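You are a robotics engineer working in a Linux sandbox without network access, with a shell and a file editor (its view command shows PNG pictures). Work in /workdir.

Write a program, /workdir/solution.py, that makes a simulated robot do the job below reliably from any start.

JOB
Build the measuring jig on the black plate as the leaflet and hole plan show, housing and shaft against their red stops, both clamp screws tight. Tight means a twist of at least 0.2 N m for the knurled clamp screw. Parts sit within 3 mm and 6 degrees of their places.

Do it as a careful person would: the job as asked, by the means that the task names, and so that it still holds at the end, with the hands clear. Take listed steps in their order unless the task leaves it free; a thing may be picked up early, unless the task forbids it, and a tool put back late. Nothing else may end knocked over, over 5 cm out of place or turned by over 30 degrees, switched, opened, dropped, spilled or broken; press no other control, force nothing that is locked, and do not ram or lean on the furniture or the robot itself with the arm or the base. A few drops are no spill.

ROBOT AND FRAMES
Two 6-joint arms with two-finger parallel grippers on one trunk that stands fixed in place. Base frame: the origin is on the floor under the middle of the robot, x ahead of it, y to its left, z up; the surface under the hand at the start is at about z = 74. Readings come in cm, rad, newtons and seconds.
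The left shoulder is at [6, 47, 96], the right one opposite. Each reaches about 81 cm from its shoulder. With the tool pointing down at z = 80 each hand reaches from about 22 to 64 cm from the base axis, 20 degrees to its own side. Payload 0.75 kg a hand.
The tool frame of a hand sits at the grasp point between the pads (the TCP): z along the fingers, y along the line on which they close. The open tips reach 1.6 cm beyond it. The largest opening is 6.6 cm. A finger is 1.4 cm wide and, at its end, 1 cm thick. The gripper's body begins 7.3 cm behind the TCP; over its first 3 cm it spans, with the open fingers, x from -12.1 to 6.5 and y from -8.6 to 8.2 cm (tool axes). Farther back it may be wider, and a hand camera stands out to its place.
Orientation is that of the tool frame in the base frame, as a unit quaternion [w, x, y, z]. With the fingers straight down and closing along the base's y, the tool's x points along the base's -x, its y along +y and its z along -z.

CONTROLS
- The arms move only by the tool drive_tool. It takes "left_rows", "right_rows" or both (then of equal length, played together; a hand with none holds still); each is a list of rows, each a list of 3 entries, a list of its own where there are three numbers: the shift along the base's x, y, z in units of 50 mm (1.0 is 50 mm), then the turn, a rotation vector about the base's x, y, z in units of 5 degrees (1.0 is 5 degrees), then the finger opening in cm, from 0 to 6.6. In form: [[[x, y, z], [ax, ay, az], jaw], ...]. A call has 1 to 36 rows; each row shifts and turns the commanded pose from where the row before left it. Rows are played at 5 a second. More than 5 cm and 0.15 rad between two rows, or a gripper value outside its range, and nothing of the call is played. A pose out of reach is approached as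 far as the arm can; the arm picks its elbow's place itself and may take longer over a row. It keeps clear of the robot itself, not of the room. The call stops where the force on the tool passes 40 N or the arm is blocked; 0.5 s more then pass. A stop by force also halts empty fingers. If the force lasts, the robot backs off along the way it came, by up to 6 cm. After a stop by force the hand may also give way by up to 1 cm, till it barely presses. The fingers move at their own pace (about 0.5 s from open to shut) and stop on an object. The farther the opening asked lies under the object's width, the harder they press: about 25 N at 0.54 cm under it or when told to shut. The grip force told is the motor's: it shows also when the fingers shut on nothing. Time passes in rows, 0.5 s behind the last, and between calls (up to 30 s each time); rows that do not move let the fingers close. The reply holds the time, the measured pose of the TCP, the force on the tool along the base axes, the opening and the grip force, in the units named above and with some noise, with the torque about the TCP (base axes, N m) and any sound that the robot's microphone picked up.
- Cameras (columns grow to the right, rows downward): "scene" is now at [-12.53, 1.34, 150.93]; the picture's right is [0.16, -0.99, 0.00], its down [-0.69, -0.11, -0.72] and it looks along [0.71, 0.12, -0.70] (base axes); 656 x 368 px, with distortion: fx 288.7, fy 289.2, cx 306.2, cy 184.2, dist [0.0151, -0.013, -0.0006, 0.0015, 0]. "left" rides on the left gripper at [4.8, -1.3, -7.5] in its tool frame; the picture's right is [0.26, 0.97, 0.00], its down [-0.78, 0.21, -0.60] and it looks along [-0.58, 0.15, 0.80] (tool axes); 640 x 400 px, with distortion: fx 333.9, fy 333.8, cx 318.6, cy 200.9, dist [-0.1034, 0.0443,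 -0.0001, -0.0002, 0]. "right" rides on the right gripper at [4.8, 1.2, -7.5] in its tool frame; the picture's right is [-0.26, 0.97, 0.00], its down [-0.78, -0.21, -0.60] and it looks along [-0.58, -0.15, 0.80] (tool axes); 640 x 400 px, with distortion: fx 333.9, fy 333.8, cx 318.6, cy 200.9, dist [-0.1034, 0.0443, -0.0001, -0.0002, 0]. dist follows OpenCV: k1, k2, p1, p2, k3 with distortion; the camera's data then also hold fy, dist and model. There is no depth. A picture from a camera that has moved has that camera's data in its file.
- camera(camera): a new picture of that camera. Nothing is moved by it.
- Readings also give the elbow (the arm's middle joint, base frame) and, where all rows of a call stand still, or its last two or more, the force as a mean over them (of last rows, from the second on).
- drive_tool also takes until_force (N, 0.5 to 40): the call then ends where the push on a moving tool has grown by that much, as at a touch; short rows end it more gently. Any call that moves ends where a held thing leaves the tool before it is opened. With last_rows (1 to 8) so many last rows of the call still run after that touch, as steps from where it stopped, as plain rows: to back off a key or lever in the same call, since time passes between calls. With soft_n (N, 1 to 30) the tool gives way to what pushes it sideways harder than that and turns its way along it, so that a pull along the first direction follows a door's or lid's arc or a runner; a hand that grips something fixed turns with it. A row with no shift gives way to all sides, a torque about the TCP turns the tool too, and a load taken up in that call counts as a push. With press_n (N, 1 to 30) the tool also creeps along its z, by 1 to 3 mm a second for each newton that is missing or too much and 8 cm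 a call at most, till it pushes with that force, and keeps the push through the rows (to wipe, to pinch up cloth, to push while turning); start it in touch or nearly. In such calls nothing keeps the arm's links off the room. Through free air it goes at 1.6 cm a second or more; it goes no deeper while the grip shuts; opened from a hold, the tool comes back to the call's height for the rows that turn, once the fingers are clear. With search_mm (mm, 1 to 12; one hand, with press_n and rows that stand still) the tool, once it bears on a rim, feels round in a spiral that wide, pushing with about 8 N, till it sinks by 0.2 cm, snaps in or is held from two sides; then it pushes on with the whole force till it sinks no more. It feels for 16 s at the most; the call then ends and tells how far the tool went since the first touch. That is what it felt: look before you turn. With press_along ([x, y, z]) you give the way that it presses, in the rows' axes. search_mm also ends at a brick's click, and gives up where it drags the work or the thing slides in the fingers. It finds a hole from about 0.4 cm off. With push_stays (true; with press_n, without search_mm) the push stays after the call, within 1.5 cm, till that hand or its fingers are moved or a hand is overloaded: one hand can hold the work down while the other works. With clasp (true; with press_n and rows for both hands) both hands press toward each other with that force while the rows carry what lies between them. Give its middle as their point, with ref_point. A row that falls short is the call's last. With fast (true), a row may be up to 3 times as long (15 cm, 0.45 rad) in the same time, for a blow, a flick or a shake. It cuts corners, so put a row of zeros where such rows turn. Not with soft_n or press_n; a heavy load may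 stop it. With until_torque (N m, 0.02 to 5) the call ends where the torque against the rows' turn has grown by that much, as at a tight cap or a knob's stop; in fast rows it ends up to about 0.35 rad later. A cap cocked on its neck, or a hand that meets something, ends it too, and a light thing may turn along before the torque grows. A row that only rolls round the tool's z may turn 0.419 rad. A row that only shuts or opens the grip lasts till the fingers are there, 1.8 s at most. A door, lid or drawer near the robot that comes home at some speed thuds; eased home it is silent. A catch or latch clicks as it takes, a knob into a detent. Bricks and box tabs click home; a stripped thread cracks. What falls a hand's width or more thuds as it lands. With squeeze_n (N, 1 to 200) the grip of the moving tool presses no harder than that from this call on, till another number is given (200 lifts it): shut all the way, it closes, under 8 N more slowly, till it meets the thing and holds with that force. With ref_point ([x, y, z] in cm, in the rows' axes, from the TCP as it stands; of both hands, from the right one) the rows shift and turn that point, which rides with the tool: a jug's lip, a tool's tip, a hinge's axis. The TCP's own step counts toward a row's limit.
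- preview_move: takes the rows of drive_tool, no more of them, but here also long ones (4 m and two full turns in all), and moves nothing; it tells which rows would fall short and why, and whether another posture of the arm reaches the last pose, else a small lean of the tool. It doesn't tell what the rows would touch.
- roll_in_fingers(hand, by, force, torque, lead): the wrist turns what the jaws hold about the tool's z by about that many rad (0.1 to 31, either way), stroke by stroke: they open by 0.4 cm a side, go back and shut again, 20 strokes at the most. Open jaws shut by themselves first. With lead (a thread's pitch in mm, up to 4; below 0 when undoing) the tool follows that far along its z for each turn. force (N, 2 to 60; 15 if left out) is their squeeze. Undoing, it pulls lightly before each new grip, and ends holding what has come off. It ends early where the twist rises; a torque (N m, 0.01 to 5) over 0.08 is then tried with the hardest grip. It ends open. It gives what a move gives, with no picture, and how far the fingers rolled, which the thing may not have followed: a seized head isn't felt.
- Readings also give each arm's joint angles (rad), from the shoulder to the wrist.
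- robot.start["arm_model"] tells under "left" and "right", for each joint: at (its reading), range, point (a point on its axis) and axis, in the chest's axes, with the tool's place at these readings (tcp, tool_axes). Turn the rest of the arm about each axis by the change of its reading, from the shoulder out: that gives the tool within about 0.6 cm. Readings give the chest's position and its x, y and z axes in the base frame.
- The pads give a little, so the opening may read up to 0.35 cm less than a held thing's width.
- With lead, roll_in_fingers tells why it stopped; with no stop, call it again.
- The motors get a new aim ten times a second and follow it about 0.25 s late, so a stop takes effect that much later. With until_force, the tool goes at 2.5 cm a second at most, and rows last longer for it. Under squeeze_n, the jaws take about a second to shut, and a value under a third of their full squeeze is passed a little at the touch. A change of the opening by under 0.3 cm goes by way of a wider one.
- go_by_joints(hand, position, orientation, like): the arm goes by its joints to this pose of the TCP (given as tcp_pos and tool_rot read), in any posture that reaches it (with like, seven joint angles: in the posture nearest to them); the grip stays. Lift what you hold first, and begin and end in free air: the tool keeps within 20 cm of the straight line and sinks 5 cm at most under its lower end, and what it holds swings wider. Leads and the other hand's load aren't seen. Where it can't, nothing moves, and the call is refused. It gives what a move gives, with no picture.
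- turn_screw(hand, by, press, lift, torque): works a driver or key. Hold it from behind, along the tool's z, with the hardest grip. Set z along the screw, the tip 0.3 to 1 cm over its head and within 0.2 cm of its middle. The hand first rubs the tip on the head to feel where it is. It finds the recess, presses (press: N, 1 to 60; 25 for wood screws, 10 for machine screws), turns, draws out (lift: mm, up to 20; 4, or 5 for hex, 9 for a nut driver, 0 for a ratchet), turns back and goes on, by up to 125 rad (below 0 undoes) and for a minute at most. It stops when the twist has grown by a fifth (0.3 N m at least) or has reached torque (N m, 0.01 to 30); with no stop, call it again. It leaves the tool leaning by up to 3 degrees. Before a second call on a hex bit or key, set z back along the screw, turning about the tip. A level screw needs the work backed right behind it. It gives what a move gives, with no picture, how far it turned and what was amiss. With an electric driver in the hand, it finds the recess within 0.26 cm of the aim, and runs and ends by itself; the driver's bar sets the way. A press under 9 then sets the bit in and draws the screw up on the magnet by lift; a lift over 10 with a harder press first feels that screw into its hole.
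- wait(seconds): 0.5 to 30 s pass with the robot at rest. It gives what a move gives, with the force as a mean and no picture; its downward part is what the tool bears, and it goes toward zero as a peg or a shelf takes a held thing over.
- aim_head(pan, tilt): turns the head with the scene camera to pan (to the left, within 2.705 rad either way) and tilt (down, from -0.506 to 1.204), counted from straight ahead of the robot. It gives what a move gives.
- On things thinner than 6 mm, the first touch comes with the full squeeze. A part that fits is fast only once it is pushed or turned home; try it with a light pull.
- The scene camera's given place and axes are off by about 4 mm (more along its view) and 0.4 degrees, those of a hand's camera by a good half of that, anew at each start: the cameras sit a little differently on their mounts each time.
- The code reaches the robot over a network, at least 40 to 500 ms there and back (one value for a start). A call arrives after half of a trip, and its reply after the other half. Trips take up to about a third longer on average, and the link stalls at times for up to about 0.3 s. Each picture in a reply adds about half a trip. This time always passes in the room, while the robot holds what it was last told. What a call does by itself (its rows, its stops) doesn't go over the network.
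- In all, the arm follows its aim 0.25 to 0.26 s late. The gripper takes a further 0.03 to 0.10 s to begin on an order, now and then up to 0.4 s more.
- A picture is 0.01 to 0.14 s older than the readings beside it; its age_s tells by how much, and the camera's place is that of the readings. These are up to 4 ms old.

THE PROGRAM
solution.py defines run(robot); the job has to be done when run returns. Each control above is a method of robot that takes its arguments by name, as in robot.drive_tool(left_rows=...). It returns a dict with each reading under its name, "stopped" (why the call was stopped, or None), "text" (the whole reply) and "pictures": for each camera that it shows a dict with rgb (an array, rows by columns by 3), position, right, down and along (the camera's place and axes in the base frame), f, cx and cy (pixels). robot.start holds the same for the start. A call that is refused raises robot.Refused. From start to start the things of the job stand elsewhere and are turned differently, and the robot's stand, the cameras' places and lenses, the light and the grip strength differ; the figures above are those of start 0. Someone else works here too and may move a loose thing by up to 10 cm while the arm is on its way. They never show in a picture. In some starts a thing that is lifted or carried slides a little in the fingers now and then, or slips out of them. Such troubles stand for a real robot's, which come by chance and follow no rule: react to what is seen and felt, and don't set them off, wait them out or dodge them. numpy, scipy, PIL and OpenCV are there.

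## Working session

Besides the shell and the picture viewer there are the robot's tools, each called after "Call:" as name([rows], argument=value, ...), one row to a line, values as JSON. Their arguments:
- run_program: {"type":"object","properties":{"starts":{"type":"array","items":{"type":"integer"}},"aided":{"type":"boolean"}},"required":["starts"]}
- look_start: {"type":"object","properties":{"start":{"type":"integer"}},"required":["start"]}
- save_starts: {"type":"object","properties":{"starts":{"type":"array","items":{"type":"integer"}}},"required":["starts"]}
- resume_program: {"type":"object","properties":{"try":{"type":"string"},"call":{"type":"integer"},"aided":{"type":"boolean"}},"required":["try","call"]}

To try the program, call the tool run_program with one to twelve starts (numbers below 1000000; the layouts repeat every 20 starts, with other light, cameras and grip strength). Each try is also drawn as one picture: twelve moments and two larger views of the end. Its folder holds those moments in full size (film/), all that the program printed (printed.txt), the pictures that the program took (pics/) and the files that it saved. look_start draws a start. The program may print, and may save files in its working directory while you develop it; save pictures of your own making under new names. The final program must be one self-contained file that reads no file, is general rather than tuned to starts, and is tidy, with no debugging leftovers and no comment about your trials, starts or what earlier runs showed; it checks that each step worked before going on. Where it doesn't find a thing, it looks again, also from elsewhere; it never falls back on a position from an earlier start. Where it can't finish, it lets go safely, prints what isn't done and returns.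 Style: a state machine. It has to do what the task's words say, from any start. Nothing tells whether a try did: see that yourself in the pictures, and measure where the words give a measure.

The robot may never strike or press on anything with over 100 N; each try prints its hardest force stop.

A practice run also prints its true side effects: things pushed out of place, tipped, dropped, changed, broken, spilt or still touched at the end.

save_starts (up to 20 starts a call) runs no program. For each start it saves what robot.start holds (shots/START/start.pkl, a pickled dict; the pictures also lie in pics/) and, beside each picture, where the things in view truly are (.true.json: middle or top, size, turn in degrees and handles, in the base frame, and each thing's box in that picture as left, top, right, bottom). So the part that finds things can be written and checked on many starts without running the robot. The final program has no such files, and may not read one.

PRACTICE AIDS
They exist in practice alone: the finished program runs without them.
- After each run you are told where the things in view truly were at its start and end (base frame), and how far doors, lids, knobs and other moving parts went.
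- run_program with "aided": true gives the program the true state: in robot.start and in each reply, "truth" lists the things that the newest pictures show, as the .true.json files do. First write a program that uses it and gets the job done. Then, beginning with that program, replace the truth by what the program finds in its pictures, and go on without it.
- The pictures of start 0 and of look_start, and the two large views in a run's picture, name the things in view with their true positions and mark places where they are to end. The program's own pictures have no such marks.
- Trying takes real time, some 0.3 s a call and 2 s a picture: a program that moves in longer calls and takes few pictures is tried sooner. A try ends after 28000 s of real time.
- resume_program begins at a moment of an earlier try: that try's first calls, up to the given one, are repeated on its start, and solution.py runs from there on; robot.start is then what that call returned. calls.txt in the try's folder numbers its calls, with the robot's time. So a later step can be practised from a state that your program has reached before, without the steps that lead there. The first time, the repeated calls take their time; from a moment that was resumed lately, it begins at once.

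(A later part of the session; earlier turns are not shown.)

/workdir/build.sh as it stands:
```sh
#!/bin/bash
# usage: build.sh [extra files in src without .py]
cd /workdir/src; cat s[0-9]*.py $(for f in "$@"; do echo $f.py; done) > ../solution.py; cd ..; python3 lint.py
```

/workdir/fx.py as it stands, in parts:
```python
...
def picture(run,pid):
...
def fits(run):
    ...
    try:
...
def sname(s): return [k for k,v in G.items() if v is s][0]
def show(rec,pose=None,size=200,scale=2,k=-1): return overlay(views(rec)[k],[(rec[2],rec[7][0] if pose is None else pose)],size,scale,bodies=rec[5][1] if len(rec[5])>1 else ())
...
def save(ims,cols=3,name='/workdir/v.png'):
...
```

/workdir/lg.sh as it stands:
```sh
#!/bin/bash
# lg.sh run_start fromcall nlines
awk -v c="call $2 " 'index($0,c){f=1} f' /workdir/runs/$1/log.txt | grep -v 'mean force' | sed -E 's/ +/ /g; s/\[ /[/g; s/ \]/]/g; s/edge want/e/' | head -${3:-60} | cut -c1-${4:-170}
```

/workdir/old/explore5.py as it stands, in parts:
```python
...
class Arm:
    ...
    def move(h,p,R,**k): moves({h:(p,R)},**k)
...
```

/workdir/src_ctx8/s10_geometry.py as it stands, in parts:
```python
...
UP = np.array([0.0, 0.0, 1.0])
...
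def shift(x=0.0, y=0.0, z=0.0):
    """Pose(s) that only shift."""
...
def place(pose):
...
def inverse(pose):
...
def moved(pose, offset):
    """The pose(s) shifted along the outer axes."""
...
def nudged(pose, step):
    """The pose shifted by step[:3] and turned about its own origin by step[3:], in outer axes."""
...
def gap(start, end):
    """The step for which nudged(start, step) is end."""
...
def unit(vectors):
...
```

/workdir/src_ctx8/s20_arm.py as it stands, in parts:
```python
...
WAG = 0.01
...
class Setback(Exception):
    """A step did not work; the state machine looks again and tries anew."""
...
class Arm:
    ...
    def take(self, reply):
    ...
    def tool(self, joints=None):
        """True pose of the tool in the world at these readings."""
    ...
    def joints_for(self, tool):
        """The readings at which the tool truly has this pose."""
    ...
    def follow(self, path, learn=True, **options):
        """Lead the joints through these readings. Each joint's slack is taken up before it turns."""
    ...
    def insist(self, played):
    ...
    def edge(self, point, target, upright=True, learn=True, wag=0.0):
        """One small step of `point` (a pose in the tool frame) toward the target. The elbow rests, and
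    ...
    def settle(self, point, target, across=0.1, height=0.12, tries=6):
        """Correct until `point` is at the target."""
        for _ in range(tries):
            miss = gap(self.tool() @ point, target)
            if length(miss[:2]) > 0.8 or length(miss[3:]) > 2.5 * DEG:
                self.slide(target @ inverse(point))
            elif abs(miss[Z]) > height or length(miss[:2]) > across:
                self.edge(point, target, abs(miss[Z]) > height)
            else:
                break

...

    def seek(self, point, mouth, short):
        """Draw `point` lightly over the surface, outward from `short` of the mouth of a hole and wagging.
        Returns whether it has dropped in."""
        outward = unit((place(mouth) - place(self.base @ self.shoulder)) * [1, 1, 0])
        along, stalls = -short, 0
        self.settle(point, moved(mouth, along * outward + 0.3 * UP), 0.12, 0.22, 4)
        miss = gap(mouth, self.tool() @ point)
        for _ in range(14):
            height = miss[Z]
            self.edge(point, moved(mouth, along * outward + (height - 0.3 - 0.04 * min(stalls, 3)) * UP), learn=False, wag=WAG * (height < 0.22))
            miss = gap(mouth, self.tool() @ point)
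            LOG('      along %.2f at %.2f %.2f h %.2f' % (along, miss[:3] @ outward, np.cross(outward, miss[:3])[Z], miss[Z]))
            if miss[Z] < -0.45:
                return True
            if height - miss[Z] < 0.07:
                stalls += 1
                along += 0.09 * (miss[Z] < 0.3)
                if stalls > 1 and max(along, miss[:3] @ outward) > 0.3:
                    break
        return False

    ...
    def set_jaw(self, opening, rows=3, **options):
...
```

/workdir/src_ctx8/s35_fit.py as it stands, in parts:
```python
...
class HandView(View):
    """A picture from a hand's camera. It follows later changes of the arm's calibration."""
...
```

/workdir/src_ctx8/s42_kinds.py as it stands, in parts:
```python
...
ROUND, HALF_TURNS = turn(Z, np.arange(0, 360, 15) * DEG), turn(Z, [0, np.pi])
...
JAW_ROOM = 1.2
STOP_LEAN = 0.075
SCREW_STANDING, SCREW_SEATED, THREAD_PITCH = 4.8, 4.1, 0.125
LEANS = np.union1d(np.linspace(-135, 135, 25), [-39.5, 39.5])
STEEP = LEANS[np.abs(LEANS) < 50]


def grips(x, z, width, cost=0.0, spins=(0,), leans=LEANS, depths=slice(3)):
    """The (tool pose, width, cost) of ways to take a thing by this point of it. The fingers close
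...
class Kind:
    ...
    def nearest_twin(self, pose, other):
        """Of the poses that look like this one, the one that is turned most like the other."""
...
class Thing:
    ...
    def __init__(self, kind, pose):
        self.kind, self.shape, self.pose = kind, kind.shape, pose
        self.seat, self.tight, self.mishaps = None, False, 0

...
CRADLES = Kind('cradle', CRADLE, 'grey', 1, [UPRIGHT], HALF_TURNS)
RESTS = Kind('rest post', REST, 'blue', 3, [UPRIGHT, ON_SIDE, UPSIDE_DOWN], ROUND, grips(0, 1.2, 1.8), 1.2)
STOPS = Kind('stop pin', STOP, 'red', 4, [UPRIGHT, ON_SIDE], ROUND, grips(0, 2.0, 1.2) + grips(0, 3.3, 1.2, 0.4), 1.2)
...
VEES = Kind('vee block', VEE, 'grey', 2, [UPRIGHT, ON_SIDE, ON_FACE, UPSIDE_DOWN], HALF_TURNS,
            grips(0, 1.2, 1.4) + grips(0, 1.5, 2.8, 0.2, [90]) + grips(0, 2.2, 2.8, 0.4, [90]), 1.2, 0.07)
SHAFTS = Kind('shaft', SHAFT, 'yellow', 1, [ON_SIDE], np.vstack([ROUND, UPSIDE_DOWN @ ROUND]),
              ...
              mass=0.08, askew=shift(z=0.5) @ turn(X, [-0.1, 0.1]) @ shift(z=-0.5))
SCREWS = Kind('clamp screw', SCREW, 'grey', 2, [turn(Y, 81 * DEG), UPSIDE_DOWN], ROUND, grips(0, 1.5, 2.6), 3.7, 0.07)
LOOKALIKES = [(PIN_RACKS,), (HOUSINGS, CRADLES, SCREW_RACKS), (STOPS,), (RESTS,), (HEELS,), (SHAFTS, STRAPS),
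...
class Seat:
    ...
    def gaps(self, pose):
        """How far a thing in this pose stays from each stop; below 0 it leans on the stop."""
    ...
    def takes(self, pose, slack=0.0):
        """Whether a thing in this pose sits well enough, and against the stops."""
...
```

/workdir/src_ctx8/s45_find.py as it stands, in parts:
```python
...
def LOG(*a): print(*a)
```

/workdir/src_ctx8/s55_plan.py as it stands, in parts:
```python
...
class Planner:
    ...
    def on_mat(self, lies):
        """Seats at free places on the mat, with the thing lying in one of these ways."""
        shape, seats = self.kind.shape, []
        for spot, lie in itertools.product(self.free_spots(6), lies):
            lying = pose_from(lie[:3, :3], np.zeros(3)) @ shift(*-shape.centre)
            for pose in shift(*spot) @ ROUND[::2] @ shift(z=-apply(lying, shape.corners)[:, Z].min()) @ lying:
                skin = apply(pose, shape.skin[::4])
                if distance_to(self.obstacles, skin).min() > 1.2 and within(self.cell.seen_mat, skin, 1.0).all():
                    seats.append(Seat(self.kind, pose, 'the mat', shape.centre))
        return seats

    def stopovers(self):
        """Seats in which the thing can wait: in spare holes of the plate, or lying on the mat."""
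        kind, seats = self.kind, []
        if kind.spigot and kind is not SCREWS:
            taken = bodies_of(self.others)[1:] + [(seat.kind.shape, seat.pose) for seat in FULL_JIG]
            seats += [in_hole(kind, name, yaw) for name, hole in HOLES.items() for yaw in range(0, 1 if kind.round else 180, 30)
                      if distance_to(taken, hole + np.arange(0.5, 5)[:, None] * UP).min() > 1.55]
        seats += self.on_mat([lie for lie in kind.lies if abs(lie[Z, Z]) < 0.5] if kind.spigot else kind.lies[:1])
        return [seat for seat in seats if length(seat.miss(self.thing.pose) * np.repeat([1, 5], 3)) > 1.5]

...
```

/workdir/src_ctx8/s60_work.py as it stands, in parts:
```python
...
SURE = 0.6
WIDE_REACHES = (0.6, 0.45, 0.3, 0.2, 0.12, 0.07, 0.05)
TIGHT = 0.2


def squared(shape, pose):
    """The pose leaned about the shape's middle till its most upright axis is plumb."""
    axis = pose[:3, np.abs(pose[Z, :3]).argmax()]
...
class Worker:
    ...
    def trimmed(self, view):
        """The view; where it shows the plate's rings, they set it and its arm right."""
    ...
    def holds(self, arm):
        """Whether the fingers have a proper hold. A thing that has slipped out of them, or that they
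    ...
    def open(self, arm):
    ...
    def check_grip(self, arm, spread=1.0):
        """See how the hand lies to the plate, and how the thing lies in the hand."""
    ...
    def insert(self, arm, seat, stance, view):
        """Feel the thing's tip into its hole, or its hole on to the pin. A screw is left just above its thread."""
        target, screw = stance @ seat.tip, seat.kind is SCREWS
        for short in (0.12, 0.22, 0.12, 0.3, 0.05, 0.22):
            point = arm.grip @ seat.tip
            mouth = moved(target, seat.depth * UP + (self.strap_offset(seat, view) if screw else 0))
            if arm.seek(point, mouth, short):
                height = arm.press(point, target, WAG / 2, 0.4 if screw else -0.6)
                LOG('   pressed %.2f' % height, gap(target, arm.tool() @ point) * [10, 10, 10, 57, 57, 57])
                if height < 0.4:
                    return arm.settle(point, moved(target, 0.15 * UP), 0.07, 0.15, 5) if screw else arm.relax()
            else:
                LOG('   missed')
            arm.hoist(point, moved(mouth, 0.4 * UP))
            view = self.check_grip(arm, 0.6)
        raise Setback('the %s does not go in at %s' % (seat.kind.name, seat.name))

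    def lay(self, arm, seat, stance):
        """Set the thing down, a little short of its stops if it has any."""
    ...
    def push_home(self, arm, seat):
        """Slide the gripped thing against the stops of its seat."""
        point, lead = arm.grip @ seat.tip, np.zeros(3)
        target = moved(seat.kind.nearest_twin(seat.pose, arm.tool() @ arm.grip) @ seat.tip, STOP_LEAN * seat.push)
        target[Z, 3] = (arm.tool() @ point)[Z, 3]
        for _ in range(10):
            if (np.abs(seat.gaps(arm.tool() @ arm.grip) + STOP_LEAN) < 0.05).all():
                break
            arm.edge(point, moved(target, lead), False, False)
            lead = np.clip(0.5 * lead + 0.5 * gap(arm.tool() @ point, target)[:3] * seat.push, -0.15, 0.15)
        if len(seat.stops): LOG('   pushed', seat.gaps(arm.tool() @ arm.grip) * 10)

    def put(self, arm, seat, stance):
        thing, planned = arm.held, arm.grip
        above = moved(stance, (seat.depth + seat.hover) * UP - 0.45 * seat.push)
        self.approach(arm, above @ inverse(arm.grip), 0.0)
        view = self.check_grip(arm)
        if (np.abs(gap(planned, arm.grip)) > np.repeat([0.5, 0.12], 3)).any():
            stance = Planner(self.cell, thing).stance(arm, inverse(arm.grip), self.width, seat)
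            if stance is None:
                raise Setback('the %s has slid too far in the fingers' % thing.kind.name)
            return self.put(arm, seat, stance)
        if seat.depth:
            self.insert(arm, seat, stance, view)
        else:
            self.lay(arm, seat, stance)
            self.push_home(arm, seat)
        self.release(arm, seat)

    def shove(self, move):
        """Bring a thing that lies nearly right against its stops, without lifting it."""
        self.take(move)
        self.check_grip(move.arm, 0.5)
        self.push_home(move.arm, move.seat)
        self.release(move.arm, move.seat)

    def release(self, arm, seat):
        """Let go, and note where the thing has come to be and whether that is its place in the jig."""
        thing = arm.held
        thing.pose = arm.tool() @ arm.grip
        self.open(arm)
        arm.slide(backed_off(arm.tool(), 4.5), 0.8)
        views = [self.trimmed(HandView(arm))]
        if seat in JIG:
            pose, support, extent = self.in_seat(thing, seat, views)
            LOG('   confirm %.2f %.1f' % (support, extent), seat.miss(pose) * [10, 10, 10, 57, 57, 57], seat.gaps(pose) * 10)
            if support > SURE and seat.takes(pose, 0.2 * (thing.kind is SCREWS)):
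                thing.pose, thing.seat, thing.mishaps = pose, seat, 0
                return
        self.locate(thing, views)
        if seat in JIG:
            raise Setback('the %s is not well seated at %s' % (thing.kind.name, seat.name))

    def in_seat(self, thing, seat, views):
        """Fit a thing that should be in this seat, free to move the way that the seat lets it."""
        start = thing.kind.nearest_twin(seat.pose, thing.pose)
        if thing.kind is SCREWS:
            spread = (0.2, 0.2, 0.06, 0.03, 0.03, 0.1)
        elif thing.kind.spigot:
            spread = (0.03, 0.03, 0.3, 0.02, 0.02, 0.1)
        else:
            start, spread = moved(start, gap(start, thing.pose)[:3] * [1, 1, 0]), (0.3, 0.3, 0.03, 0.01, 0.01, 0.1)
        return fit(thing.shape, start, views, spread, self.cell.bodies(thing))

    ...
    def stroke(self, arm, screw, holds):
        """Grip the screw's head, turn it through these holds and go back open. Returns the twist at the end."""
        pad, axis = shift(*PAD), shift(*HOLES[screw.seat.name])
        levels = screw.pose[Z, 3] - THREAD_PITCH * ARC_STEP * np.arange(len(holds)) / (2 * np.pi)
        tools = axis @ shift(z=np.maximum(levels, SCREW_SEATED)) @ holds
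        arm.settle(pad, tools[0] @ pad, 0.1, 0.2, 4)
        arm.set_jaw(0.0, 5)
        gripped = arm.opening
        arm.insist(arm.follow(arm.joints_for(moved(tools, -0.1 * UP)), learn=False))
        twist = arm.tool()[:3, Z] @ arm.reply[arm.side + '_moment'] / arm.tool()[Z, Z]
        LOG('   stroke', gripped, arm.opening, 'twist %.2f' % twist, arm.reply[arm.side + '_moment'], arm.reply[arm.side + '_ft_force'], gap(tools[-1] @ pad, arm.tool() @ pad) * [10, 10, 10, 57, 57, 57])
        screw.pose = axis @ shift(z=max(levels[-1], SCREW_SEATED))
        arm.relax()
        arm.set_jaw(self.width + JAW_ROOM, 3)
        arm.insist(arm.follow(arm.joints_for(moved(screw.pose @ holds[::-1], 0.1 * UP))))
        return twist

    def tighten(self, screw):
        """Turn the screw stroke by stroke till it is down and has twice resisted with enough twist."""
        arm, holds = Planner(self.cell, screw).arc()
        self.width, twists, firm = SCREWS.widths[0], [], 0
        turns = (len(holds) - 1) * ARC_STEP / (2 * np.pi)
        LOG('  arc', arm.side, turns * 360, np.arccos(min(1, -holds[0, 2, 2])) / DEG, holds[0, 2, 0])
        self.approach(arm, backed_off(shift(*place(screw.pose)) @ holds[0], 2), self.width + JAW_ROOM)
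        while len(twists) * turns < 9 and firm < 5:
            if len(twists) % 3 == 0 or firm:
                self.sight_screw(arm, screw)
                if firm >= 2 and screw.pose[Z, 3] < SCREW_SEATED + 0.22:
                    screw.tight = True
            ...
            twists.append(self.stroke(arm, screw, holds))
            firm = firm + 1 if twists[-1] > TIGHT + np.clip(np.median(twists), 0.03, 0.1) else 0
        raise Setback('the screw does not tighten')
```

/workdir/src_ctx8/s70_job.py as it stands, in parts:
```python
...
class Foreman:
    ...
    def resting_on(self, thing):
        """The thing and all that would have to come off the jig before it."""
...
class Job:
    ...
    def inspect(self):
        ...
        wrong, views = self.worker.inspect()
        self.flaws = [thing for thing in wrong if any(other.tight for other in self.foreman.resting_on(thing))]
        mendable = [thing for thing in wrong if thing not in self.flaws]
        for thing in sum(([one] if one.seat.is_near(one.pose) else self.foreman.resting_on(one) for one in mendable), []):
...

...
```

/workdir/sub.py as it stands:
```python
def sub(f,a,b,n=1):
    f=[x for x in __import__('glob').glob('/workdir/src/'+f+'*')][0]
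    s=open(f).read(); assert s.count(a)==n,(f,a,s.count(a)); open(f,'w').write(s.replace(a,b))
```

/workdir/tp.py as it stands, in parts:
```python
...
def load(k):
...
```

```bash
cd /workdir; ./lg.sh 016_start11 405 130 150 | sed -n 17,112p | sed -E 's/left \[([^ ]+ [^ ]+ [^ ]+) [^]]*\]/left [\1]/'
```

```text
 missed
 e [-4.01 1.62 6.34] left [0.71 -2.64 2.85] F [6.6, -6.9, -3.9] dq [-1.53 -6.23 1.69 -2.28 -7.32 -1.16] False 0.0
 trim 4 [-0.16 0.03 -0.17 -0.03 -0. -0.02]
 in hand 0.93 0.93 14.2 [-0.02 -0.01 -0.02 0.01 -0.07 0.05] 2.72
 e [-2.5 -2.08 -0.1] left [1.78 -1.8 0.93] F [2.8, -2.0, -0.3] dq [-1.6 1.92 -7.54 4. -1.12 -3.14] True 0.0
 e [1.78 -1.8 0.93] left [-0.55 -1.06 0.9] F [5.8, -5.6, -2.1] dq [-1.77 0.82 -1.38 -0.9 -0.29 -2.05] True 0.0
 e [-0.55 -1.06 -3.] left [-1.23 -1.52 -0.74] F [-6.2, 5.4, 3.1] dq [-2.31 1.49 -0.27 -3.18 -1.84 1.96] False 0.01
 along -0.22 at -0.24 0.19 h -0.02
 e [-1.23 -1.52 -3.] left [-1.8 -0.98 -2.74] F [-8.0, 7.8, 4.1] dq [-4.61 3.37 3.33 2.28 -5.56 -1.02] False 0.01
 along -0.22 at -0.17 0.20 h -0.04
 e [-1.18 -1.63 -3.4] left [-1.38 -1.58 -3.34] F [-3.3, 2.0, 8.6] dq [-3.2 5.54 1.23 -1.74 -7.32 -1.81] False 0.01
 along -0.13 at -0.15 0.21 h -0.05
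 e [-0.75 -2.23 -3.8] left [-1.46 -1.29 -3.75] F [-2.1, 3.3, 7.8] dq [-4.32 7.63 -1.37 1.75 -4.02 1.73] False 0.01
 along -0.04 at -0.03 0.20 h -0.05
 e [-0.84 -1.94 -4.2] left [-1.49 -1.14 -4.07] F [0.6, -1.7, 12.5] dq [-1.67 6.27 2.45 -4.52 -8.1 -1.59] False 0.01
 along 0.05 at 0.07 0.19 h -0.07
 e [-0.87 -1.79 -4.2] left [-0.97 -1.59 -4.32] F [-3.1, 2.9, 9.2] dq [-4.28 7.09 1.79 2.34 -10.64 -0.4] False 0.01
 along 0.14 at 0.09 0.18 h -0.05
 e [-0.34 -2.23 -4.2] left [-0.52 -2.06 -4.15] F [-5.2, 5.9, 9.2] dq [-2.13 8.05 -0.73 -3.11 -10.46 -2.36] False 0.01
 along 0.23 at 0.12 0.18 h -0.06
 missed
 e [-2.12 -0.41 6.59] left [3.27 -3.37 5.12] F [3.7, -4.3, -4.3] dq [-1.91 -9.25 -0.64 4.65 -11.07 -2.01] False 0.0
 e [3.27 -3.37 5.12] left [0.92 -1.68 2.23] F [9.4, -9.5, -3.0] dq [-1.32 -0.67 -6.96 0.84 3.17 -2.5] False 0.0
 trim 4 [0.11 0.05 0.14 0.01 -0.02 -0.01]
 in hand 0.91 0.91 14.2 [0.02 -0.01 -0. 0.04 -0.01 0.03] 2.72
 e [-1.87 -2.08 -0.6] left [1.23 -1.25 -0.98] F [2.4, -3.2, -0.2] dq [-1.49 2.55 -3.61 3.69 -4.2 -1.85] True 0.0
 e [1.23 -1.25 -0.98] left [1.15 -1.13 -1.09] F [-2.2, 2.5, -0.8] dq [-0.61 0.96 -1.45 1.62 -5.52 -0.51] True 0.0
 e [1.15 -1.13 -1.09] left [-0.55 -0.8 -1.22] F [1.2, -1.5, -1.1] dq [-1.38 -0.16 0.78 -1.02 -1.91 -2.52] True 0.0
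 e [-0.55 -0.8 -3.] left [-0.36 -0.88 0.29] F [-3.5, 3.6, 2.0] dq [-1.36 -1.47 1.79 -0.68 -3.07 -2.64] False 0.0
 along -0.12 at -0.16 0.09 h 0.09
 e [-0.36 -0.88 -3.] left [-1.36 -1.34 -1.84] F [-6.5, 6.7, 5.1] dq [-2. 2.47 1.8 -3.77 -4.88 3.88] False 0.01
 along -0.12 at -0.12 0.19 h -0.02
 e [-1.36 -1.34 -3.] left [-2. -0.68 -2.85] F [2.7, -1.5, 8.0] dq [-3.72 4.19 2.14 0.39 -3. -4.32] False 0.01
 along -0.12 at -0.03 0.19 h -0.04
 e [-1.37 -1.32 -3.4] left [-1.48 -1.23 -3.4] F [-0.3, 0.7, 8.7] dq [-3.23 5.85 0.86 -0.82 -5.64 1.48] False 0.01
 along -0.03 at -0.02 0.19 h -0.04
 e [-0.86 -1.88 -3.8] left [-1.94 -0.67 -3.8] F [-6.4, 5.5, 7.2] dq [-2.71 7.22 -0.39 -1.83 -1.88 -0.31] False 0.01
 along 0.06 at 0.15 0.19 h -0.04
 e [-1.32 -1.32 -4.2] left [-1.42 -1.12 -4.2] F [-5.4, 5.5, 8.6] dq [-2.65 6.97 1.56 -1.7 -7.46 -0.08] False 0.01
 along 0.15 at 0.17 0.18 h -0.04
 e [-0.79 -1.77 -4.2] left [-0.97 -1.49 -4.18] F [-6.0, 5.2, 7.2] dq [-3.18 7.74 -0.03 -0.09 -8.17 -1.3] False 0.01
 along 0.24 at 0.20 0.17 h -0.04
 missed
 e [-2.64 0.24 6.4] left [1.01 -1.68 2.09] F [9.7, -8.6, -4.4] dq [-1.12 -1.57 -4.52 0.74 0.09 1.2] False 0.0
 trim 4 [-0.06 -0.01 -0. 0. -0.01 0.]
 in hand 0.91 0.91 15.8 [0. 0.01 -0.01 0. -0.02 0.02] 2.72
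 e [-2.76 -0.67 -0.72] left [1.69 -1.23 -1.] F [1.2, -1.2, -0.9] dq [-0.95 2.61 -4.18 3.94 -4.71 0.11] True 0.0
 e [1.69 -1.23 -1.] left [-0.16 -0.55 -0.95] F [-1.2, 1.5, -1.0] dq [0.1 0.8 -1.64 -2.6 0.47 -2.81] True 0.0
 e [-0.16 -0.55 -3.] left [-0.02 0.58 -0.04] F [-1.2, 1.4, 1.3] dq [-0.36 -0.49 1.1 2.7 0.54 0.76] False 0.0
 along -0.30 at -0.26 -0.04 h 0.10
 e [-0.02 0.58 -3.] left [-1.39 0.04 -1.74] F [-7.1, 5.0, 3.3] dq [-1.57 1.31 3.76 -0.64 -2.62 -3.63] False 0.01
 along -0.30 at -0.20 0.10 h -0.03
 e [-1.39 0.04 -3.] left [-1.53 -0.35 -2.92] F [-0.8, 1.3, 6.8] dq [-1.53 5.03 0.76 -2.32 -2.04 3.63] False 0.01
 along -0.30 at -0.22 0.13 h -0.03
 e [-0.9 -1. -3.4] left [-2.07 -0.31 -3.28] F [-9.5, 7.7, 6.9] dq [-3.2 2.29 7.39 0.04 -7.95 -3.6] False 0.01
 along -0.21 at -0.09 0.17 h -0.05
 e [-1.44 -0.95 -3.8] left [-1.65 -0.92 -3.74] F [-6.3, 4.4, 7.7] dq [-1.79 6.45 0.89 -3.92 -4.78 4.05] False 0.01
 along -0.12 at -0.07 0.18 h -0.05
 e [-1.03 -1.57 -4.2] left [-1.22 -1.4 -4.16] F [2.4, -3.0, 13.9] dq [-3.57 6.55 2.2 0.27 -9.59 -4.03] False 0.01
 along -0.03 at -0.05 0.18 h -0.06
 e [-0.59 -2.05 -4.2] left [-0.68 -1.84 -4.22] F [-1.7, 0.9, 11.6] dq [-2.3 8.38 -1.2 -2.4 -8.92 3.] False 0.01
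 along 0.06 at -0.03 0.18 h -0.06
 e [-0.05 -2.49 -4.2] left [-0.49 -2.12 -4.15] F [1.7, -2.7, 14.3] dq [-4.07 7.81 -0.3 1.56 -11.21 -7.01] False 0.01
 along 0.15 at 0.03 0.18 h -0.06
 e [0.13 -2.76 -4.2] left [-1.34 -1.65 -4.52] F [-0.8, -0.4, 12.1] dq [-2.78 9.09 -1.51 -2.83 -6.52 0.82] False 0.01
 along 0.24 at 0.21 0.21 h -0.03
 missed
 e [-3.01 0.07 6.28] left [1.94 -3. 3.83] F [10.1, -9.7, -4.7] dq [-0.43 -4.07 -6.01 -2.07 -2.36 0.78] False 0.0
 e [1.94 -3. 3.83] left [1.58 -2.61 3.64] F [4.9, -3.2, -4.2] dq [-0.57 -6.37 -0.92 -1.68 -5.89 0.28] False 0.0
 e [1.58 -2.61 3.64] left [0.89 -1.55 2.48] F [5.7, -5.1, -4.6] dq [-0.78 -3.38 -2.46 -0.1 -0.83 -0.69] False 0.0
 trim 4 [0.08 0.01 -0.01 -0. 0.01 0.]
 in hand 0.90 0.90 15.8 [0.01 -0.01 0. 0.02 0.05 -0.01] 2.72
 e [-1.34 -2.38 -0.29] left [1.26 -0.58 -0.66] F [3.8, -2.2, -0.7] dq [-0.53 4.47 -7.35 3.59 1.74 0.6] True 0.0
 e [1.26 -0.58 -0.66] left [-0.65 -0.31 -0.62] F [0.8, -1.9, -1.0] dq [0.01 -0.72 1.26 -3.13 -0.37 1.27] True 0.0
 e [-0.65 -0.31 -3.] left [-0.52 -0.39 -0.5] F [0.4, 0.1, 1.8] dq [-0.37 2.15 -2.4 -2.05 2.09 0.11] False 0.0
 along -0.05 at -0.04 0.06 h 0.11
 e [-0.52 -0.39 -3.] left [-2.15 0.78 -1.45] F [-1.5, -0.5, 6.3] dq [-2.29 -1.95 9.08 1.01 -3.37 -4.93] False 0.01
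 along -0.05 at 0.15 0.10 h -0.04
 e [-2.15 0.78 -3.] left [-1.04 -0.31 -3.03] F [-6.2, 4.8, 4.5] dq [-1.63 1.42 8.13 -0.38 -11.3 1.44] False 0.01
 along -0.05 at -0.00 0.10 h -0.04
 e [-0.42 -0.96 -3.4] left [-0.51 -0.85 -3.2] F [-1.7, 0.6, 9.9] dq [-1.87 5.37 1.04 0.16 -7.25 -1.62] False 0.01
 along 0.04 at 0.01 0.10 h -0.06
 e [0.11 -1.5 -3.8] left [0.01 -1.5 -3.8] F [-1.2, -0.4, 11.8] dq [-1.92 6.73 0.53 -0.05 -11.13 -1.3] False 0.01
 along 0.13 at 0.02 0.10 h -0.06
 e [0.64 -2.15 -4.2] left [0.55 -2.04 -4.22] F [-0.3, 0.7, 10.0] dq [-1.26 8.63 -1.72 -1.58 -12.57 3.91] False 0.01
 along 0.22 at 0.03 0.10 h -0.06
 missed
 e [-0.98 -0.46 6.58] left [2.75 -3.63 5.55] F [8.2, -7.7, -4.6] dq [-0.72 -2.46 -15.36 -0.75 5.94 -2.64] False 0.0
 e [2.75 -3.63 5.55] left [0.56 -1.1 1.61] F [3.2, -4.1, -3.5] dq [-0.82 -2.89 -0.39 0.31 -1.93 -2.42] False 0.0
 trim 4 [-0.17 0. 0.15 -0.01 0.01 0.01]
 in hand 0.90 0.90 15.8 [-0. 0.01 -0.01 -0.03 0.01 0.] 2.72
 e [-2.68 -0.6 -1.27] left [0. 0.52 -1.24] F [4.7, -4.6, 0.0] dq [-0.22 2.85 -5.63 2.17 7.51 -2.2] True 0.0
 e [0. 0.52 -3.] left [0.95 -0.7 1.03] F [-7.8, 8.5, 2.0] dq [0.89 -5.06 6.08 -1.28 -9.8 0.19] False 0.0
 along -0.22 at -0.34 -0.02 h 0.02
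 e [0.95 -0.7 -3.] left [0.03 -0.33 -2.57] F [-6.1, 5.3, 6.9] dq [-0.82 5.23 -0.92 1.05 -4.19 1.09] False 0.01
 along -0.22 at -0.25 0.02 h -0.02
```

```bash
cd /workdir; cat fx.py; ls runs/016_start11/pics | sed -n 150,165p
```

```text
# replay recorded fits: from fx import *; F=fits('014_start20'); show(F[k])
from fake import *
import dv,os,cv2
G=dv.__dict__; _f=G['fit']; _v=View.__init__; exec(open('/workdir/src/xh.py').read(),G); G['fit']=_f; View.__init__=_v; G['LOG']=print
def picture(run,pid):
    names=sorted([n for n in os.listdir('/workdir/runs/%s/pics'%run) if n.endswith('png') and not n.startswith('000_')],key=lambda n:int(n.split('_')[0])); n='/workdir/runs/%s/pics/'%run+names[pid-1]
    p=json.load(open(n[:-3]+'json')); p['rgb']=cv2.imread(n)[...,::-1].copy(); return p
def fits(run):
    f=open('/workdir/runs/%s/fits.pkl'%run,'rb'); out=[]
    try:
        while 1: out.append((run,)+G['loads'](pickle.load(f)))
    except EOFError: return out
def views(rec): return [View(picture(rec[0],pid),pose,fg,sl) for pid,pose,fg,sl in rec[4]]
def sname(s): return [k for k,v in G.items() if v is s][0]
def show(rec,pose=None,size=200,scale=2,k=-1): return overlay(views(rec)[k],[(rec[2],rec[7][0] if pose is None else pose)],size,scale,bodies=rec[5][1] if len(rec[5])>1 else ())
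def state(run,n): return G['loads'](open('/workdir/runs/%s/st/%d.pkl'%(run,n),'rb').read(),Fake(pickle.load(open('/workdir/runs/%s/st/start'%run,'rb'))))[0]
def save(ims,cols=3,name='/workdir/v.png'):
    h=max(i.shape[0] for i in ims); w=max(i.shape[1] for i in ims); S=np.zeros((h*-(-len(ims)//cols),w*cols,3),np.uint8)
    for k,i in enumerate(ims): S[k//cols*h:k//cols*h+i.shape[0],k%cols*w:k%cols*w+i.shape[1]]=i
    cv2.imwrite(name,S[...,::-1])
def pics(run): return sorted([n for n in os.listdir('/workdir/runs/%s/pics'%run) if n.endswith('png') and not n.startswith('000_')],key=lambda n:int(n.split('_')[0]))
def hand_view(c,run,pid):
    side=pics(run)[pid-1][:-4].split('_')[1]
    if side=='scene': return None
    p=picture(run,pid); a=[a for a in c.arms if a.side==side][0]; v=HandView.__new__(HandView)
    v.picture,v.arm,v.joints,v.opening=p,a,backward(inverse(a.shoulder)@camera_pose(p)@inverse(a.mount)),6.6; View.__init__(v,p,np.eye(4)); v.update(); return v
def survey(run,last,first=1):
    c=state(run,min(int(n[:-4]) for n in os.listdir('/workdir/runs/%s/st'%run) if n[0]!='s')).cell
    c.views=[v for v in (hand_view(c,run,k) for k in range(first,last+1)) if v]; return c
1180_left.png
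1182_left.json
1182_left.png
1185_left.json
1185_left.png
1187_left.json
1187_left.png
1192_left.json
1192_left.png
1196_left.json
1196_left.png
1199_left.json
1199_left.png
119_left.json
119_left.png
1202_left.json
```

```bash
cd /workdir; export OPENBLAS_NUM_THREADS=1; cat > q.py <<'E'
from fx import *
F=fits('016_start11')
R=[r for r in F if 405<=r[1]<=440]
print([(r[1],sname(r[2])) for r in R])
a=picture('016_start11',R[1][4][0][0])['rgb']
save([a[::-1,::-1],show(R[1],size=200,scale=2)],2)
E
python3 q.py
```

```text
[(409, 'VEE'), (418, 'VEE'), (430, 'VEE')]
```

View /workdir/v.png

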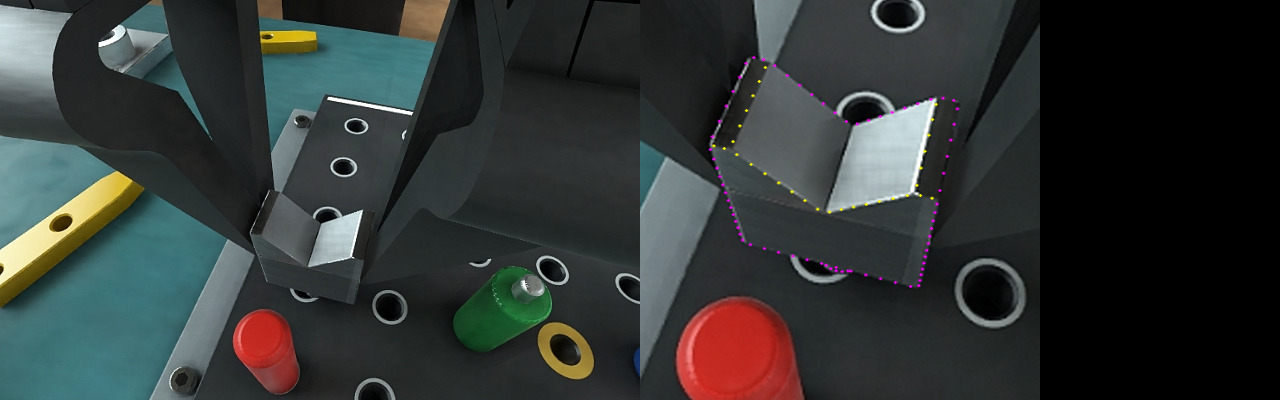

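```bash
cd /workdir; export OPENBLAS_NUM_THREADS=1; ./lg.sh 016_start1 637 30 170 | tail -22; grep -n -E '^ *(65[2-7]|129|130)\b' runs/016_start1/calls.txt | cut -c1-400 | head -8; ./lg.sh 016_start18 118 14 170; python3 -c "
import pickle
s=pickle.load(open('runs/016_start1/st/start','rb')); print(s['arm_model']['left']['range'], s['arm_model']['left']['at'])"
```

```text
 grip [-1.1 -0. -0.51 -0. -0.21 0.] 3.52 3.5
 e [-0.01 0.02 7.94] left [-0.65 -3.03 5.8 -0.76 0.24 0.52] F [10.9, -19.1, -9.5] dq [-1.06 -5.56 -3.25 -8.21 -1.12 -6.53] False 0.0
 e [-0.65 -3.03 5.8] left [1.25 -1.69 4.72 -0.38 -0.31 0.38] F [9.3, -16.2, -7.1] dq [-1.07 -5.93 -1.47 6.61 -3.12 -8.71] False 0.0
 e [1.25 -1.69 4.72] left [-0.92 -1.99 1.89 -0.66 0.4 0.73] F [-3.4, 5.6, -5.9] dq [-0.83 -5.07 9.24 -13.48 -13.35 -3.29] False 0.0
 truth [-12.2 -24.3 -0.6] yaw -73.0 tilt 0 est-true [0.62 -1.42 -0.32]
[put] call 654 pic 109 sim 1135 real 1512 cpu 124 lean 40c
 !! 655 stopped in row 8 (left hand): the arm was blocked; the commanded pose is now the measured one {'stopped in row 8 (left hand)': 'the arm was blocked; the commanded
SETBACK the left arm was stopped: stopped in row 8 (left hand): the arm was blocked; the commanded pose is now the measured one
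 truth [-12.2 -24.3 -0.6] yaw -73.0 tilt 0 est-true [0.62 -1.42 -0.32]
[recover] call 655 pic 109 sim 1137 real 1515 cpu 124 
 no rings 26
 in hand 0.84 0.84 23.7 [-0.12 -0.54 0.15 -0.11 -0.49 0.12] 3.52
 e [-0.4 -1.87 -6.63] left [-0.85 -1.27 0.3 0.44 0.63 -0.55] F [1.2, -1.0, 0.1] dq [-2.35 1.6 -4.74 3.96 2.12 -8.37] False 0.0
 e [-0.85 -1.27 -3.] left [-1.37 0.69 -0.94 0.95 0.79 -0.9] F [1.1, -2.1, 0.0] dq [-1.45 0.67 -1.07 9.97 4.8 -9.66] False 0.0
 e [-1.37 0.69 -3.] left [-0.74 0.84 -2.48 1.15 0.85 -0.68] F [0.7, -2.2, 1.1] dq [-0.63 4.09 -2.03 7.76 2.68 -9.78] False 0.0
 e [-0.74 0.84 -4.] left [-0.96 0.75 -3.39 1.12 0.83 -0.76] F [-4.2, 5.4, 4.7] dq [-0.69 5.51 0.2 -0.16 -0.48 0.17] False 0.0
 laid 0.09 [0.99 -0.9 0.8 -1.12 -0.83 0.76]
 no rings 27
 locate ['0.84', '0.88', '0.88'] [0.93 0.07 -1.36 1.57 0.68 -0.05] [-13.87 -12.79 -2.06]
[choose] call 669 pic 111 sim 1156 real 1543 cpu 125 
[inspect] call 669 pic 111 sim 1156 real 1543 cpu 125 
 trim 22 [0.29 0.11 0.12 0.03 0.05 0.02]
129:129 313.9 s drive_tool
130:130 316.4 s drive_tool
652:652 1132.9 s drive_tool
653:653 1133.9 s drive_tool
654:654 1135.0 s drive_tool
655:655 1137.1 s drive_tool
656:656 1139.8 s drive_tool
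657:657 1141.1 s drive_tool
[choose] call 118 pic 31 sim 268 real 414 cpu 54 
[fetch] call 118 pic 31 sim 268 real 417 cpu 56 rest post [5.53 20.58 -0.91] > B5 left cost 5.4 lean 34d w1.8
 locate ['0.71', '0.65', '0.67'] [0.5 0.92 -0.06 3.23 -0.14 1.56] [5.6 21.07 -0.92]
 locate ['0.80', '0.22', '0.67'] [-0.16 -0.43 0.9 3.82 -0.1 0.79] [5.58 21.03 -0.83]
 e [-0.13 1.31 -4.13] left [-2.23 1.25 -3.42 0.61 0.37 0.74] F [-1.6, 1.2, 8.5] dq [-0.28 8.22 -1.3 -0.86 6.19 -9.39] True 0.0
 e [-2.23 1.25 -3.42] left [-2. 1.17 -3.1 0.74 0.35 0.56] F [10.9, -7.9, 9.6] dq [-1.15 7.86 -0.77 2.03 5.67 -6.24] True 0.0
 e [-2. 1.17 -3.1] left [-1.08 1.48 -3.2 0.72 0.58 0.38] F [5.6, -4.1, 11.8] dq [0.64 11.82 -9.02 1.7 8.59 1.97] True 0.0
 e [-1.08 1.48 -3.2] left [-1.08 1.48 -3.3 0.72 0.58 0.38] F [-5.3, 3.9, 13.0] dq [0.35 7.3 -0.1 1.93 1.77 -1.31] True 0.0
 !! 130 None {'left hand out of reach, approached as far as the arm can': 'row 1 (row 1: joint 2 at its end (1 is at the shoulder); short by 0.3 cm and 0.0 rad)'}
SETBACK the left arm was stopped: out of reach
 truth [5.6 20.6 -0.7] yaw -125.0 tilt 107 est-true [-0.16 0.35 -1.79]
[recover] call 130 pic 33 sim 290 real 437 cpu 56 
[choose] call 130 pic 33 sim 290 real 437 cpu 56 
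[inspect] call 130 pic 33 sim 290 real 437 cpu 56 
[[-3.05433, 3.05433], [-1.81514, 1.22173], [0.0, 0.0], [0.03491, 3.10669], [-3.05433, 3.05433], [-1.8326, 2.19911], [-3.05433, 3.05433]] [0.52011, -0.10891, 0.0, 1.80991, 0.0007, 1.45019, 0.51836]
```

```bash
cd /workdir; cat > e1.py <<'E'
from sub import sub
# holds all round for things that can stand on their heads
sub('s42','''STEEP = LEANS[np.abs(LEANS) < 50]
''','''STEEP, ANY_LEAN = LEANS[np.abs(LEANS) < 50], np.union1d(LEANS, np.linspace(-168.75, 180, 32))
''')
sub('s42',"ROUND, grips(0, 1.2, 1.8), 1.2)","ROUND, grips(0, 1.2, 1.8, leans=ANY_LEAN), 1.2)")
sub('s42',"grips(0, 1.2, 1.4) + grips(0, 1.5, 2.8, 0.2, [90]) + grips(0, 2.2, 2.8, 0.4, [90]), 1.2, 0.07)",
 "grips(0, 1.2, 1.4, 0, [0], ANY_LEAN) + grips(0, 1.5, 2.8, 0.2, [90], ANY_LEAN) + grips(0, 2.2, 2.8, 0.4, [90]), 1.2, 0.07)")
sub('s42',"ROUND, grips(0, 1.5, 2.6), 3.7, 0.07)","ROUND, grips(0, 1.5, 2.6, leans=ANY_LEAN), 3.7, 0.07)")
sub('s42',"self.seat, self.tight, self.mishaps = None, False, 0","self.seat, self.tight, self.mishaps, self.shoves = None, False, 0, 0")
sub('s55',"for pose in shift(*spot) @ ROUND[::2] @ shift","for pose in shift(*spot) @ ROUND[::24 if self.kind.round and abs(lie[Z, Z]) == 1 else 2] @ shift")
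sub('s55',"seats += self.on_mat([lie for lie in kind.lies if abs(lie[Z, Z]) < 0.5] if kind.spigot else kind.lies[:1])",
 "seats += self.on_mat([lie for lie in kind.lies if lie[Z, Z] < 0.5] if kind.spigot else kind.lies[:1])")
# settle stops when the hand rests on something
sub('s20','''        """Correct until `point` is at the target."""
        for _ in range(tries):
            miss = gap(self.tool() @ point, target)
            if length''','''        """Correct until `point` is at the target, or the hand has come down on something."""
        heights = []
        for _ in range(tries):
            miss = gap(self.tool() @ point, target)
            heights.append(-miss[Z])
            if len(heights) > 2 and min(heights[-3:]) > max(height, heights[-3] - 0.06):
                break
            if length''')
sub('s20','''    def seek(self, point, mouth, short):
        """Draw `point` lightly over the surface, outward from `short` of the mouth of a hole and wagging.
        Returns whether it has dropped in."""
        outward = unit((place(mouth) - place(self.base @ self.shoulder)) * [1, 1, 0])
        along, stalls = -short, 0
''','''    def seek(self, point, mouth, short, aside, wag):
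        """Draw `point` lightly over the surface, outward from `short` of the mouth of a hole, `aside` of it
        and wagging. Returns whether it has dropped in."""
        outward = unit((place(mouth) - place(self.base @ self.shoulder)) * [1, 1, 0])
        mouth, along, stalls = moved(mouth, aside * np.cross(UP, outward)), -short, 0
''')
sub('s20',"wag=WAG * (height < 0.22))","wag=wag * (height < 0.22))")
sub('s60','''TIGHT = 0.2
''','''TIGHT = 0.2
SEEKS = [(0.12, 0, WAG), (0.22, 0, WAG), (0.12, -0.15, 1.4 * WAG), (0.3, 0, 1.4 * WAG), (0.12, 0.15, 1.8 * WAG),
         (0.22, -0.15, 1.8 * WAG), (0.03, 0, 1.8 * WAG)]
MOST_SHOVES = 5
''')
sub('s60',"for short in (0.12, 0.22, 0.12, 0.3, 0.05, 0.22):","for pattern in SEEKS:")
sub('s60',"arm.seek(point, mouth, short)","arm.seek(point, mouth, *pattern)")
sub('s60','''        """Slide the gripped thing against the stops of its seat."""
        point, lead = arm.grip @ seat.tip, np.zeros(3)
        target = moved(seat.kind.nearest_twin(seat.pose, arm.tool() @ arm.grip) @ seat.tip, STOP_LEAN * seat.push)
        target[Z, 3] = (arm.tool() @ point)[Z, 3]
        for _ in range(10):
            if (np.abs(seat.gaps(arm.tool() @ arm.grip) + STOP_LEAN) < 0.05).all():
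                break
            arm.edge(point, moved(target, lead), False, False)
            lead = np.clip(0.5 * lead + 0.5 * gap(arm.tool() @ point, target)[:3] * seat.push, -0.15, 0.15)
        if len(seat.stops): LOG('   pushed', seat.gaps(arm.tool() @ arm.grip) * 10)
''','''        """Slide the gripped thing against the stops of its seat. Arm and pads give, so the camera tells how
        far it has got; while it sticks, the aim runs ahead."""
        lead, before = np.zeros(6), np.zeros(6)
        for _ in range(14):
            view = self.trimmed(HandView(arm))
            pose, support, _ = self.in_seat(arm.held, seat, [view])
            if support > SURE:
                arm.grip = inverse(view.tool) @ pose
            pose = view.tool @ arm.grip
            LOG('   pushed %.2f' % support, seat.gaps(pose) * 10, lead * [10, 10, 10, 57, 57, 57])
            if (np.abs(seat.gaps(pose) + STOP_LEAN) < 0.06).all():
                break
            miss = (seat.miss(pose) - np.r_[STOP_LEAN * seat.push, 0, 0, 0]) * np.r_[seat.push, 0, 0, len(seat.stops) > 1]
            sticks = (miss * before > 0) & (np.abs(miss) > 0.7 * np.abs(before))
            lead, before = np.where(sticks, lead - 0.6 * miss, 0.5 * lead * (miss * before > 0)), miss
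            arm.edge(arm.grip, nudged(pose, np.clip(lead, -0.3, 0.3) - 0.8 * miss), False, False)
''')
sub('s60','''            self.lay(arm, seat, stance)
            self.push_home(arm, seat)
''','''            self.lay(arm, seat, stance)
        if len(seat.stops):
            self.push_home(arm, seat)
''')
sub('s60','''        self.take(move)
        self.check_grip(move.arm, 0.5)
        self.push_home''','''        move.thing.shoves += 1
        self.take(move)
        self.push_home''')
sub('s60',"if support > SURE and seat.takes(pose, 0.2 * (thing.kind is SCREWS)):","if support > SURE and seat.takes(pose, 0.2 * (thing.kind is SCREWS or thing.shoves >= MOST_SHOVES)):")
sub('s60','''            spread = (0.03, 0.03, 0.3, 0.02, 0.02, 0.1)
''','''            spread = (0.03, 0.03, 0.03, 0.05, 0.05, 0.1) if thing.seat else (0.03, 0.03, 0.3, 0.02, 0.02, 0.1)
''')
sub('s70',"self.flaws = [thing for thing in wrong if any(other.tight for other in self.foreman.resting_on(thing))]",
"""self.flaws = [thing for thing in wrong
                      if any(other.tight or other.shoves >= MOST_SHOVES for other in self.foreman.resting_on(thing))]""")
sub('s60','''        arm.insist(arm.follow(arm.joints_for(moved(tools, -0.1 * UP)), learn=False))
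''','''        played = arm.follow(arm.joints_for(moved(tools, -0.1 * UP)), learn=False)
''')
sub('s60','''        arm.set_jaw(self.width + JAW_ROOM, 3)
        arm.insist(arm.follow(arm.joints_for(moved(screw.pose @ holds[::-1], 0.1 * UP))))
''','''        arm.set_jaw(self.width + JAW_ROOM, 3)
        if not played:
            raise Setback('the stroke round the screw was cut short')
        arm.insist(arm.follow(arm.joints_for(moved(screw.pose @ holds[::-1], 0.1 * UP))))
''')
sub('s60','''        """Turn the screw stroke by stroke till it is down and has twice resisted with enough twist."""''',
'''        """Turn the screw stroke by stroke till it is down and has resisted three strokes with enough twist."""''')
sub('s60',"self.width, twists, firm = SCREWS.widths[0], [], 0","self.width, twists, firm = SCREWS.widths[0], [], False")
sub('s60','''        while len(twists) * turns < 9 and firm < 5:
''','''        while len(twists) * turns < 9:
''')
sub('s60',"if firm >= 2 and screw.pose[Z, 3] < SCREW_SEATED + 0.22:","if firm and screw.pose[Z, 3] < SCREW_SEATED + 0.22:")
sub('s60',"            firm = firm + 1 if twists[-1] > TIGHT + np.clip(np.median(twists), 0.03, 0.1) else 0\n",
"            firm = len(twists) > 2 and min(twists[-3:]) > TIGHT and np.mean(twists[-3:]) > TIGHT + np.clip(np.median(twists), 0.03, 0.08)\n")
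E
python3 e1.py; ./build.sh xh xs; for s in 0 1 5 14 16; do grep -E 'stroke|arc' runs/016_start$s/log.txt | awk '/arc/{printf "\n%s %s %.0f: ", $2,$3,$4; next} {printf "%s ", $5}'; done
```

```text
0 20 0: 
left 104.99999999999999 23: -0.06 -0.09 -0.03 -0.01 -0.02 -0.09 -0.09 -0.04 -0.07 -0.05 -0.09 -0.02 -0.13 -0.08 -0.02 -0.03 -0.04 -0.05 0.24 0.22 0.26 0.28 
left 150.0 0: 0.04 0.03 0.07 0.07 0.09 0.00 0.03 0.04 0.10 0.03 -0.01 0.03 0.02 0.21 
left 150.0 0: 0.23 0.27 0.26 0.30 0.27 0.38 0.31 
0 20 0: 
1 23 0: 
call 95 0: 
0 2 0: 
call 114 0: 
0 2 0: 
call 131 0: 
0 2 0: 
left 104.99999999999999 23: -0.07 -0.10 0.07 0.05 0.01 0.00 0.07 -0.05 0.07 -0.08 -0.10 -0.05 -0.04 -0.09 -0.12 0.03 -0.10 -0.06 0.07 0.33 0.33 
left 150.0 0: 0.05 0.10 0.07 0.07 0.08 0.03 0.06 0.09 0.09 0.03 -0.00 0.04 0.06 0.35 0.28 
0 20 0: 
call 1236 0: 
0 2 0: 
left 150.0 11: 0.01 0.09 0.01 0.06 0.05 -0.01 0.04 0.03 0.00 0.02 0.06 0.06 -0.01 0.42 0.40 
0 20 0: 
call 110 0: 
0 2 0: 
call 124 0: 
0 2 0: 
call 201 0: 
0 2 0: 
call 804 0: 
0 2 0: 
left 120.0 34: -0.03 0.17 0.14 0.13 -0.01 0.04 0.12 0.17 0.05 -0.02 0.12 0.15 0.22 0.22 0.20 -0.01 0.33 0.31 
call 1063 0: 
0 2 0: 
left 150.0 0: 0.07 0.05 0.02 0.06 0.07 0.06 0.04 0.08 0.09 0.07 0.06 0.09 0.09 0.27 0.27 0.26 0.35 0.34 
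0 20 0: 
1 23 0: 
call 173 0: 
0 2 0: 
call 575 0: 
0 2 0: 
call 862 0: 
0 2 0: 
1 4 0: 
2 7 0: 
3 10 0: 
call 1375 0: 
0 2 0: 
left 150.0 11: -0.01 -0.01 0.05 -0.01 -0.01 -0.05 0.01 -0.06 -0.03 0.00 0.09 -0.02 0.05 0.27 0.24 
left 150.0 0: 0.08 0.04 0.08 0.06 0.03 0.10 0.06 0.04 0.02 0.09 0.13 0.07 0.08 0.44 0.41 
```

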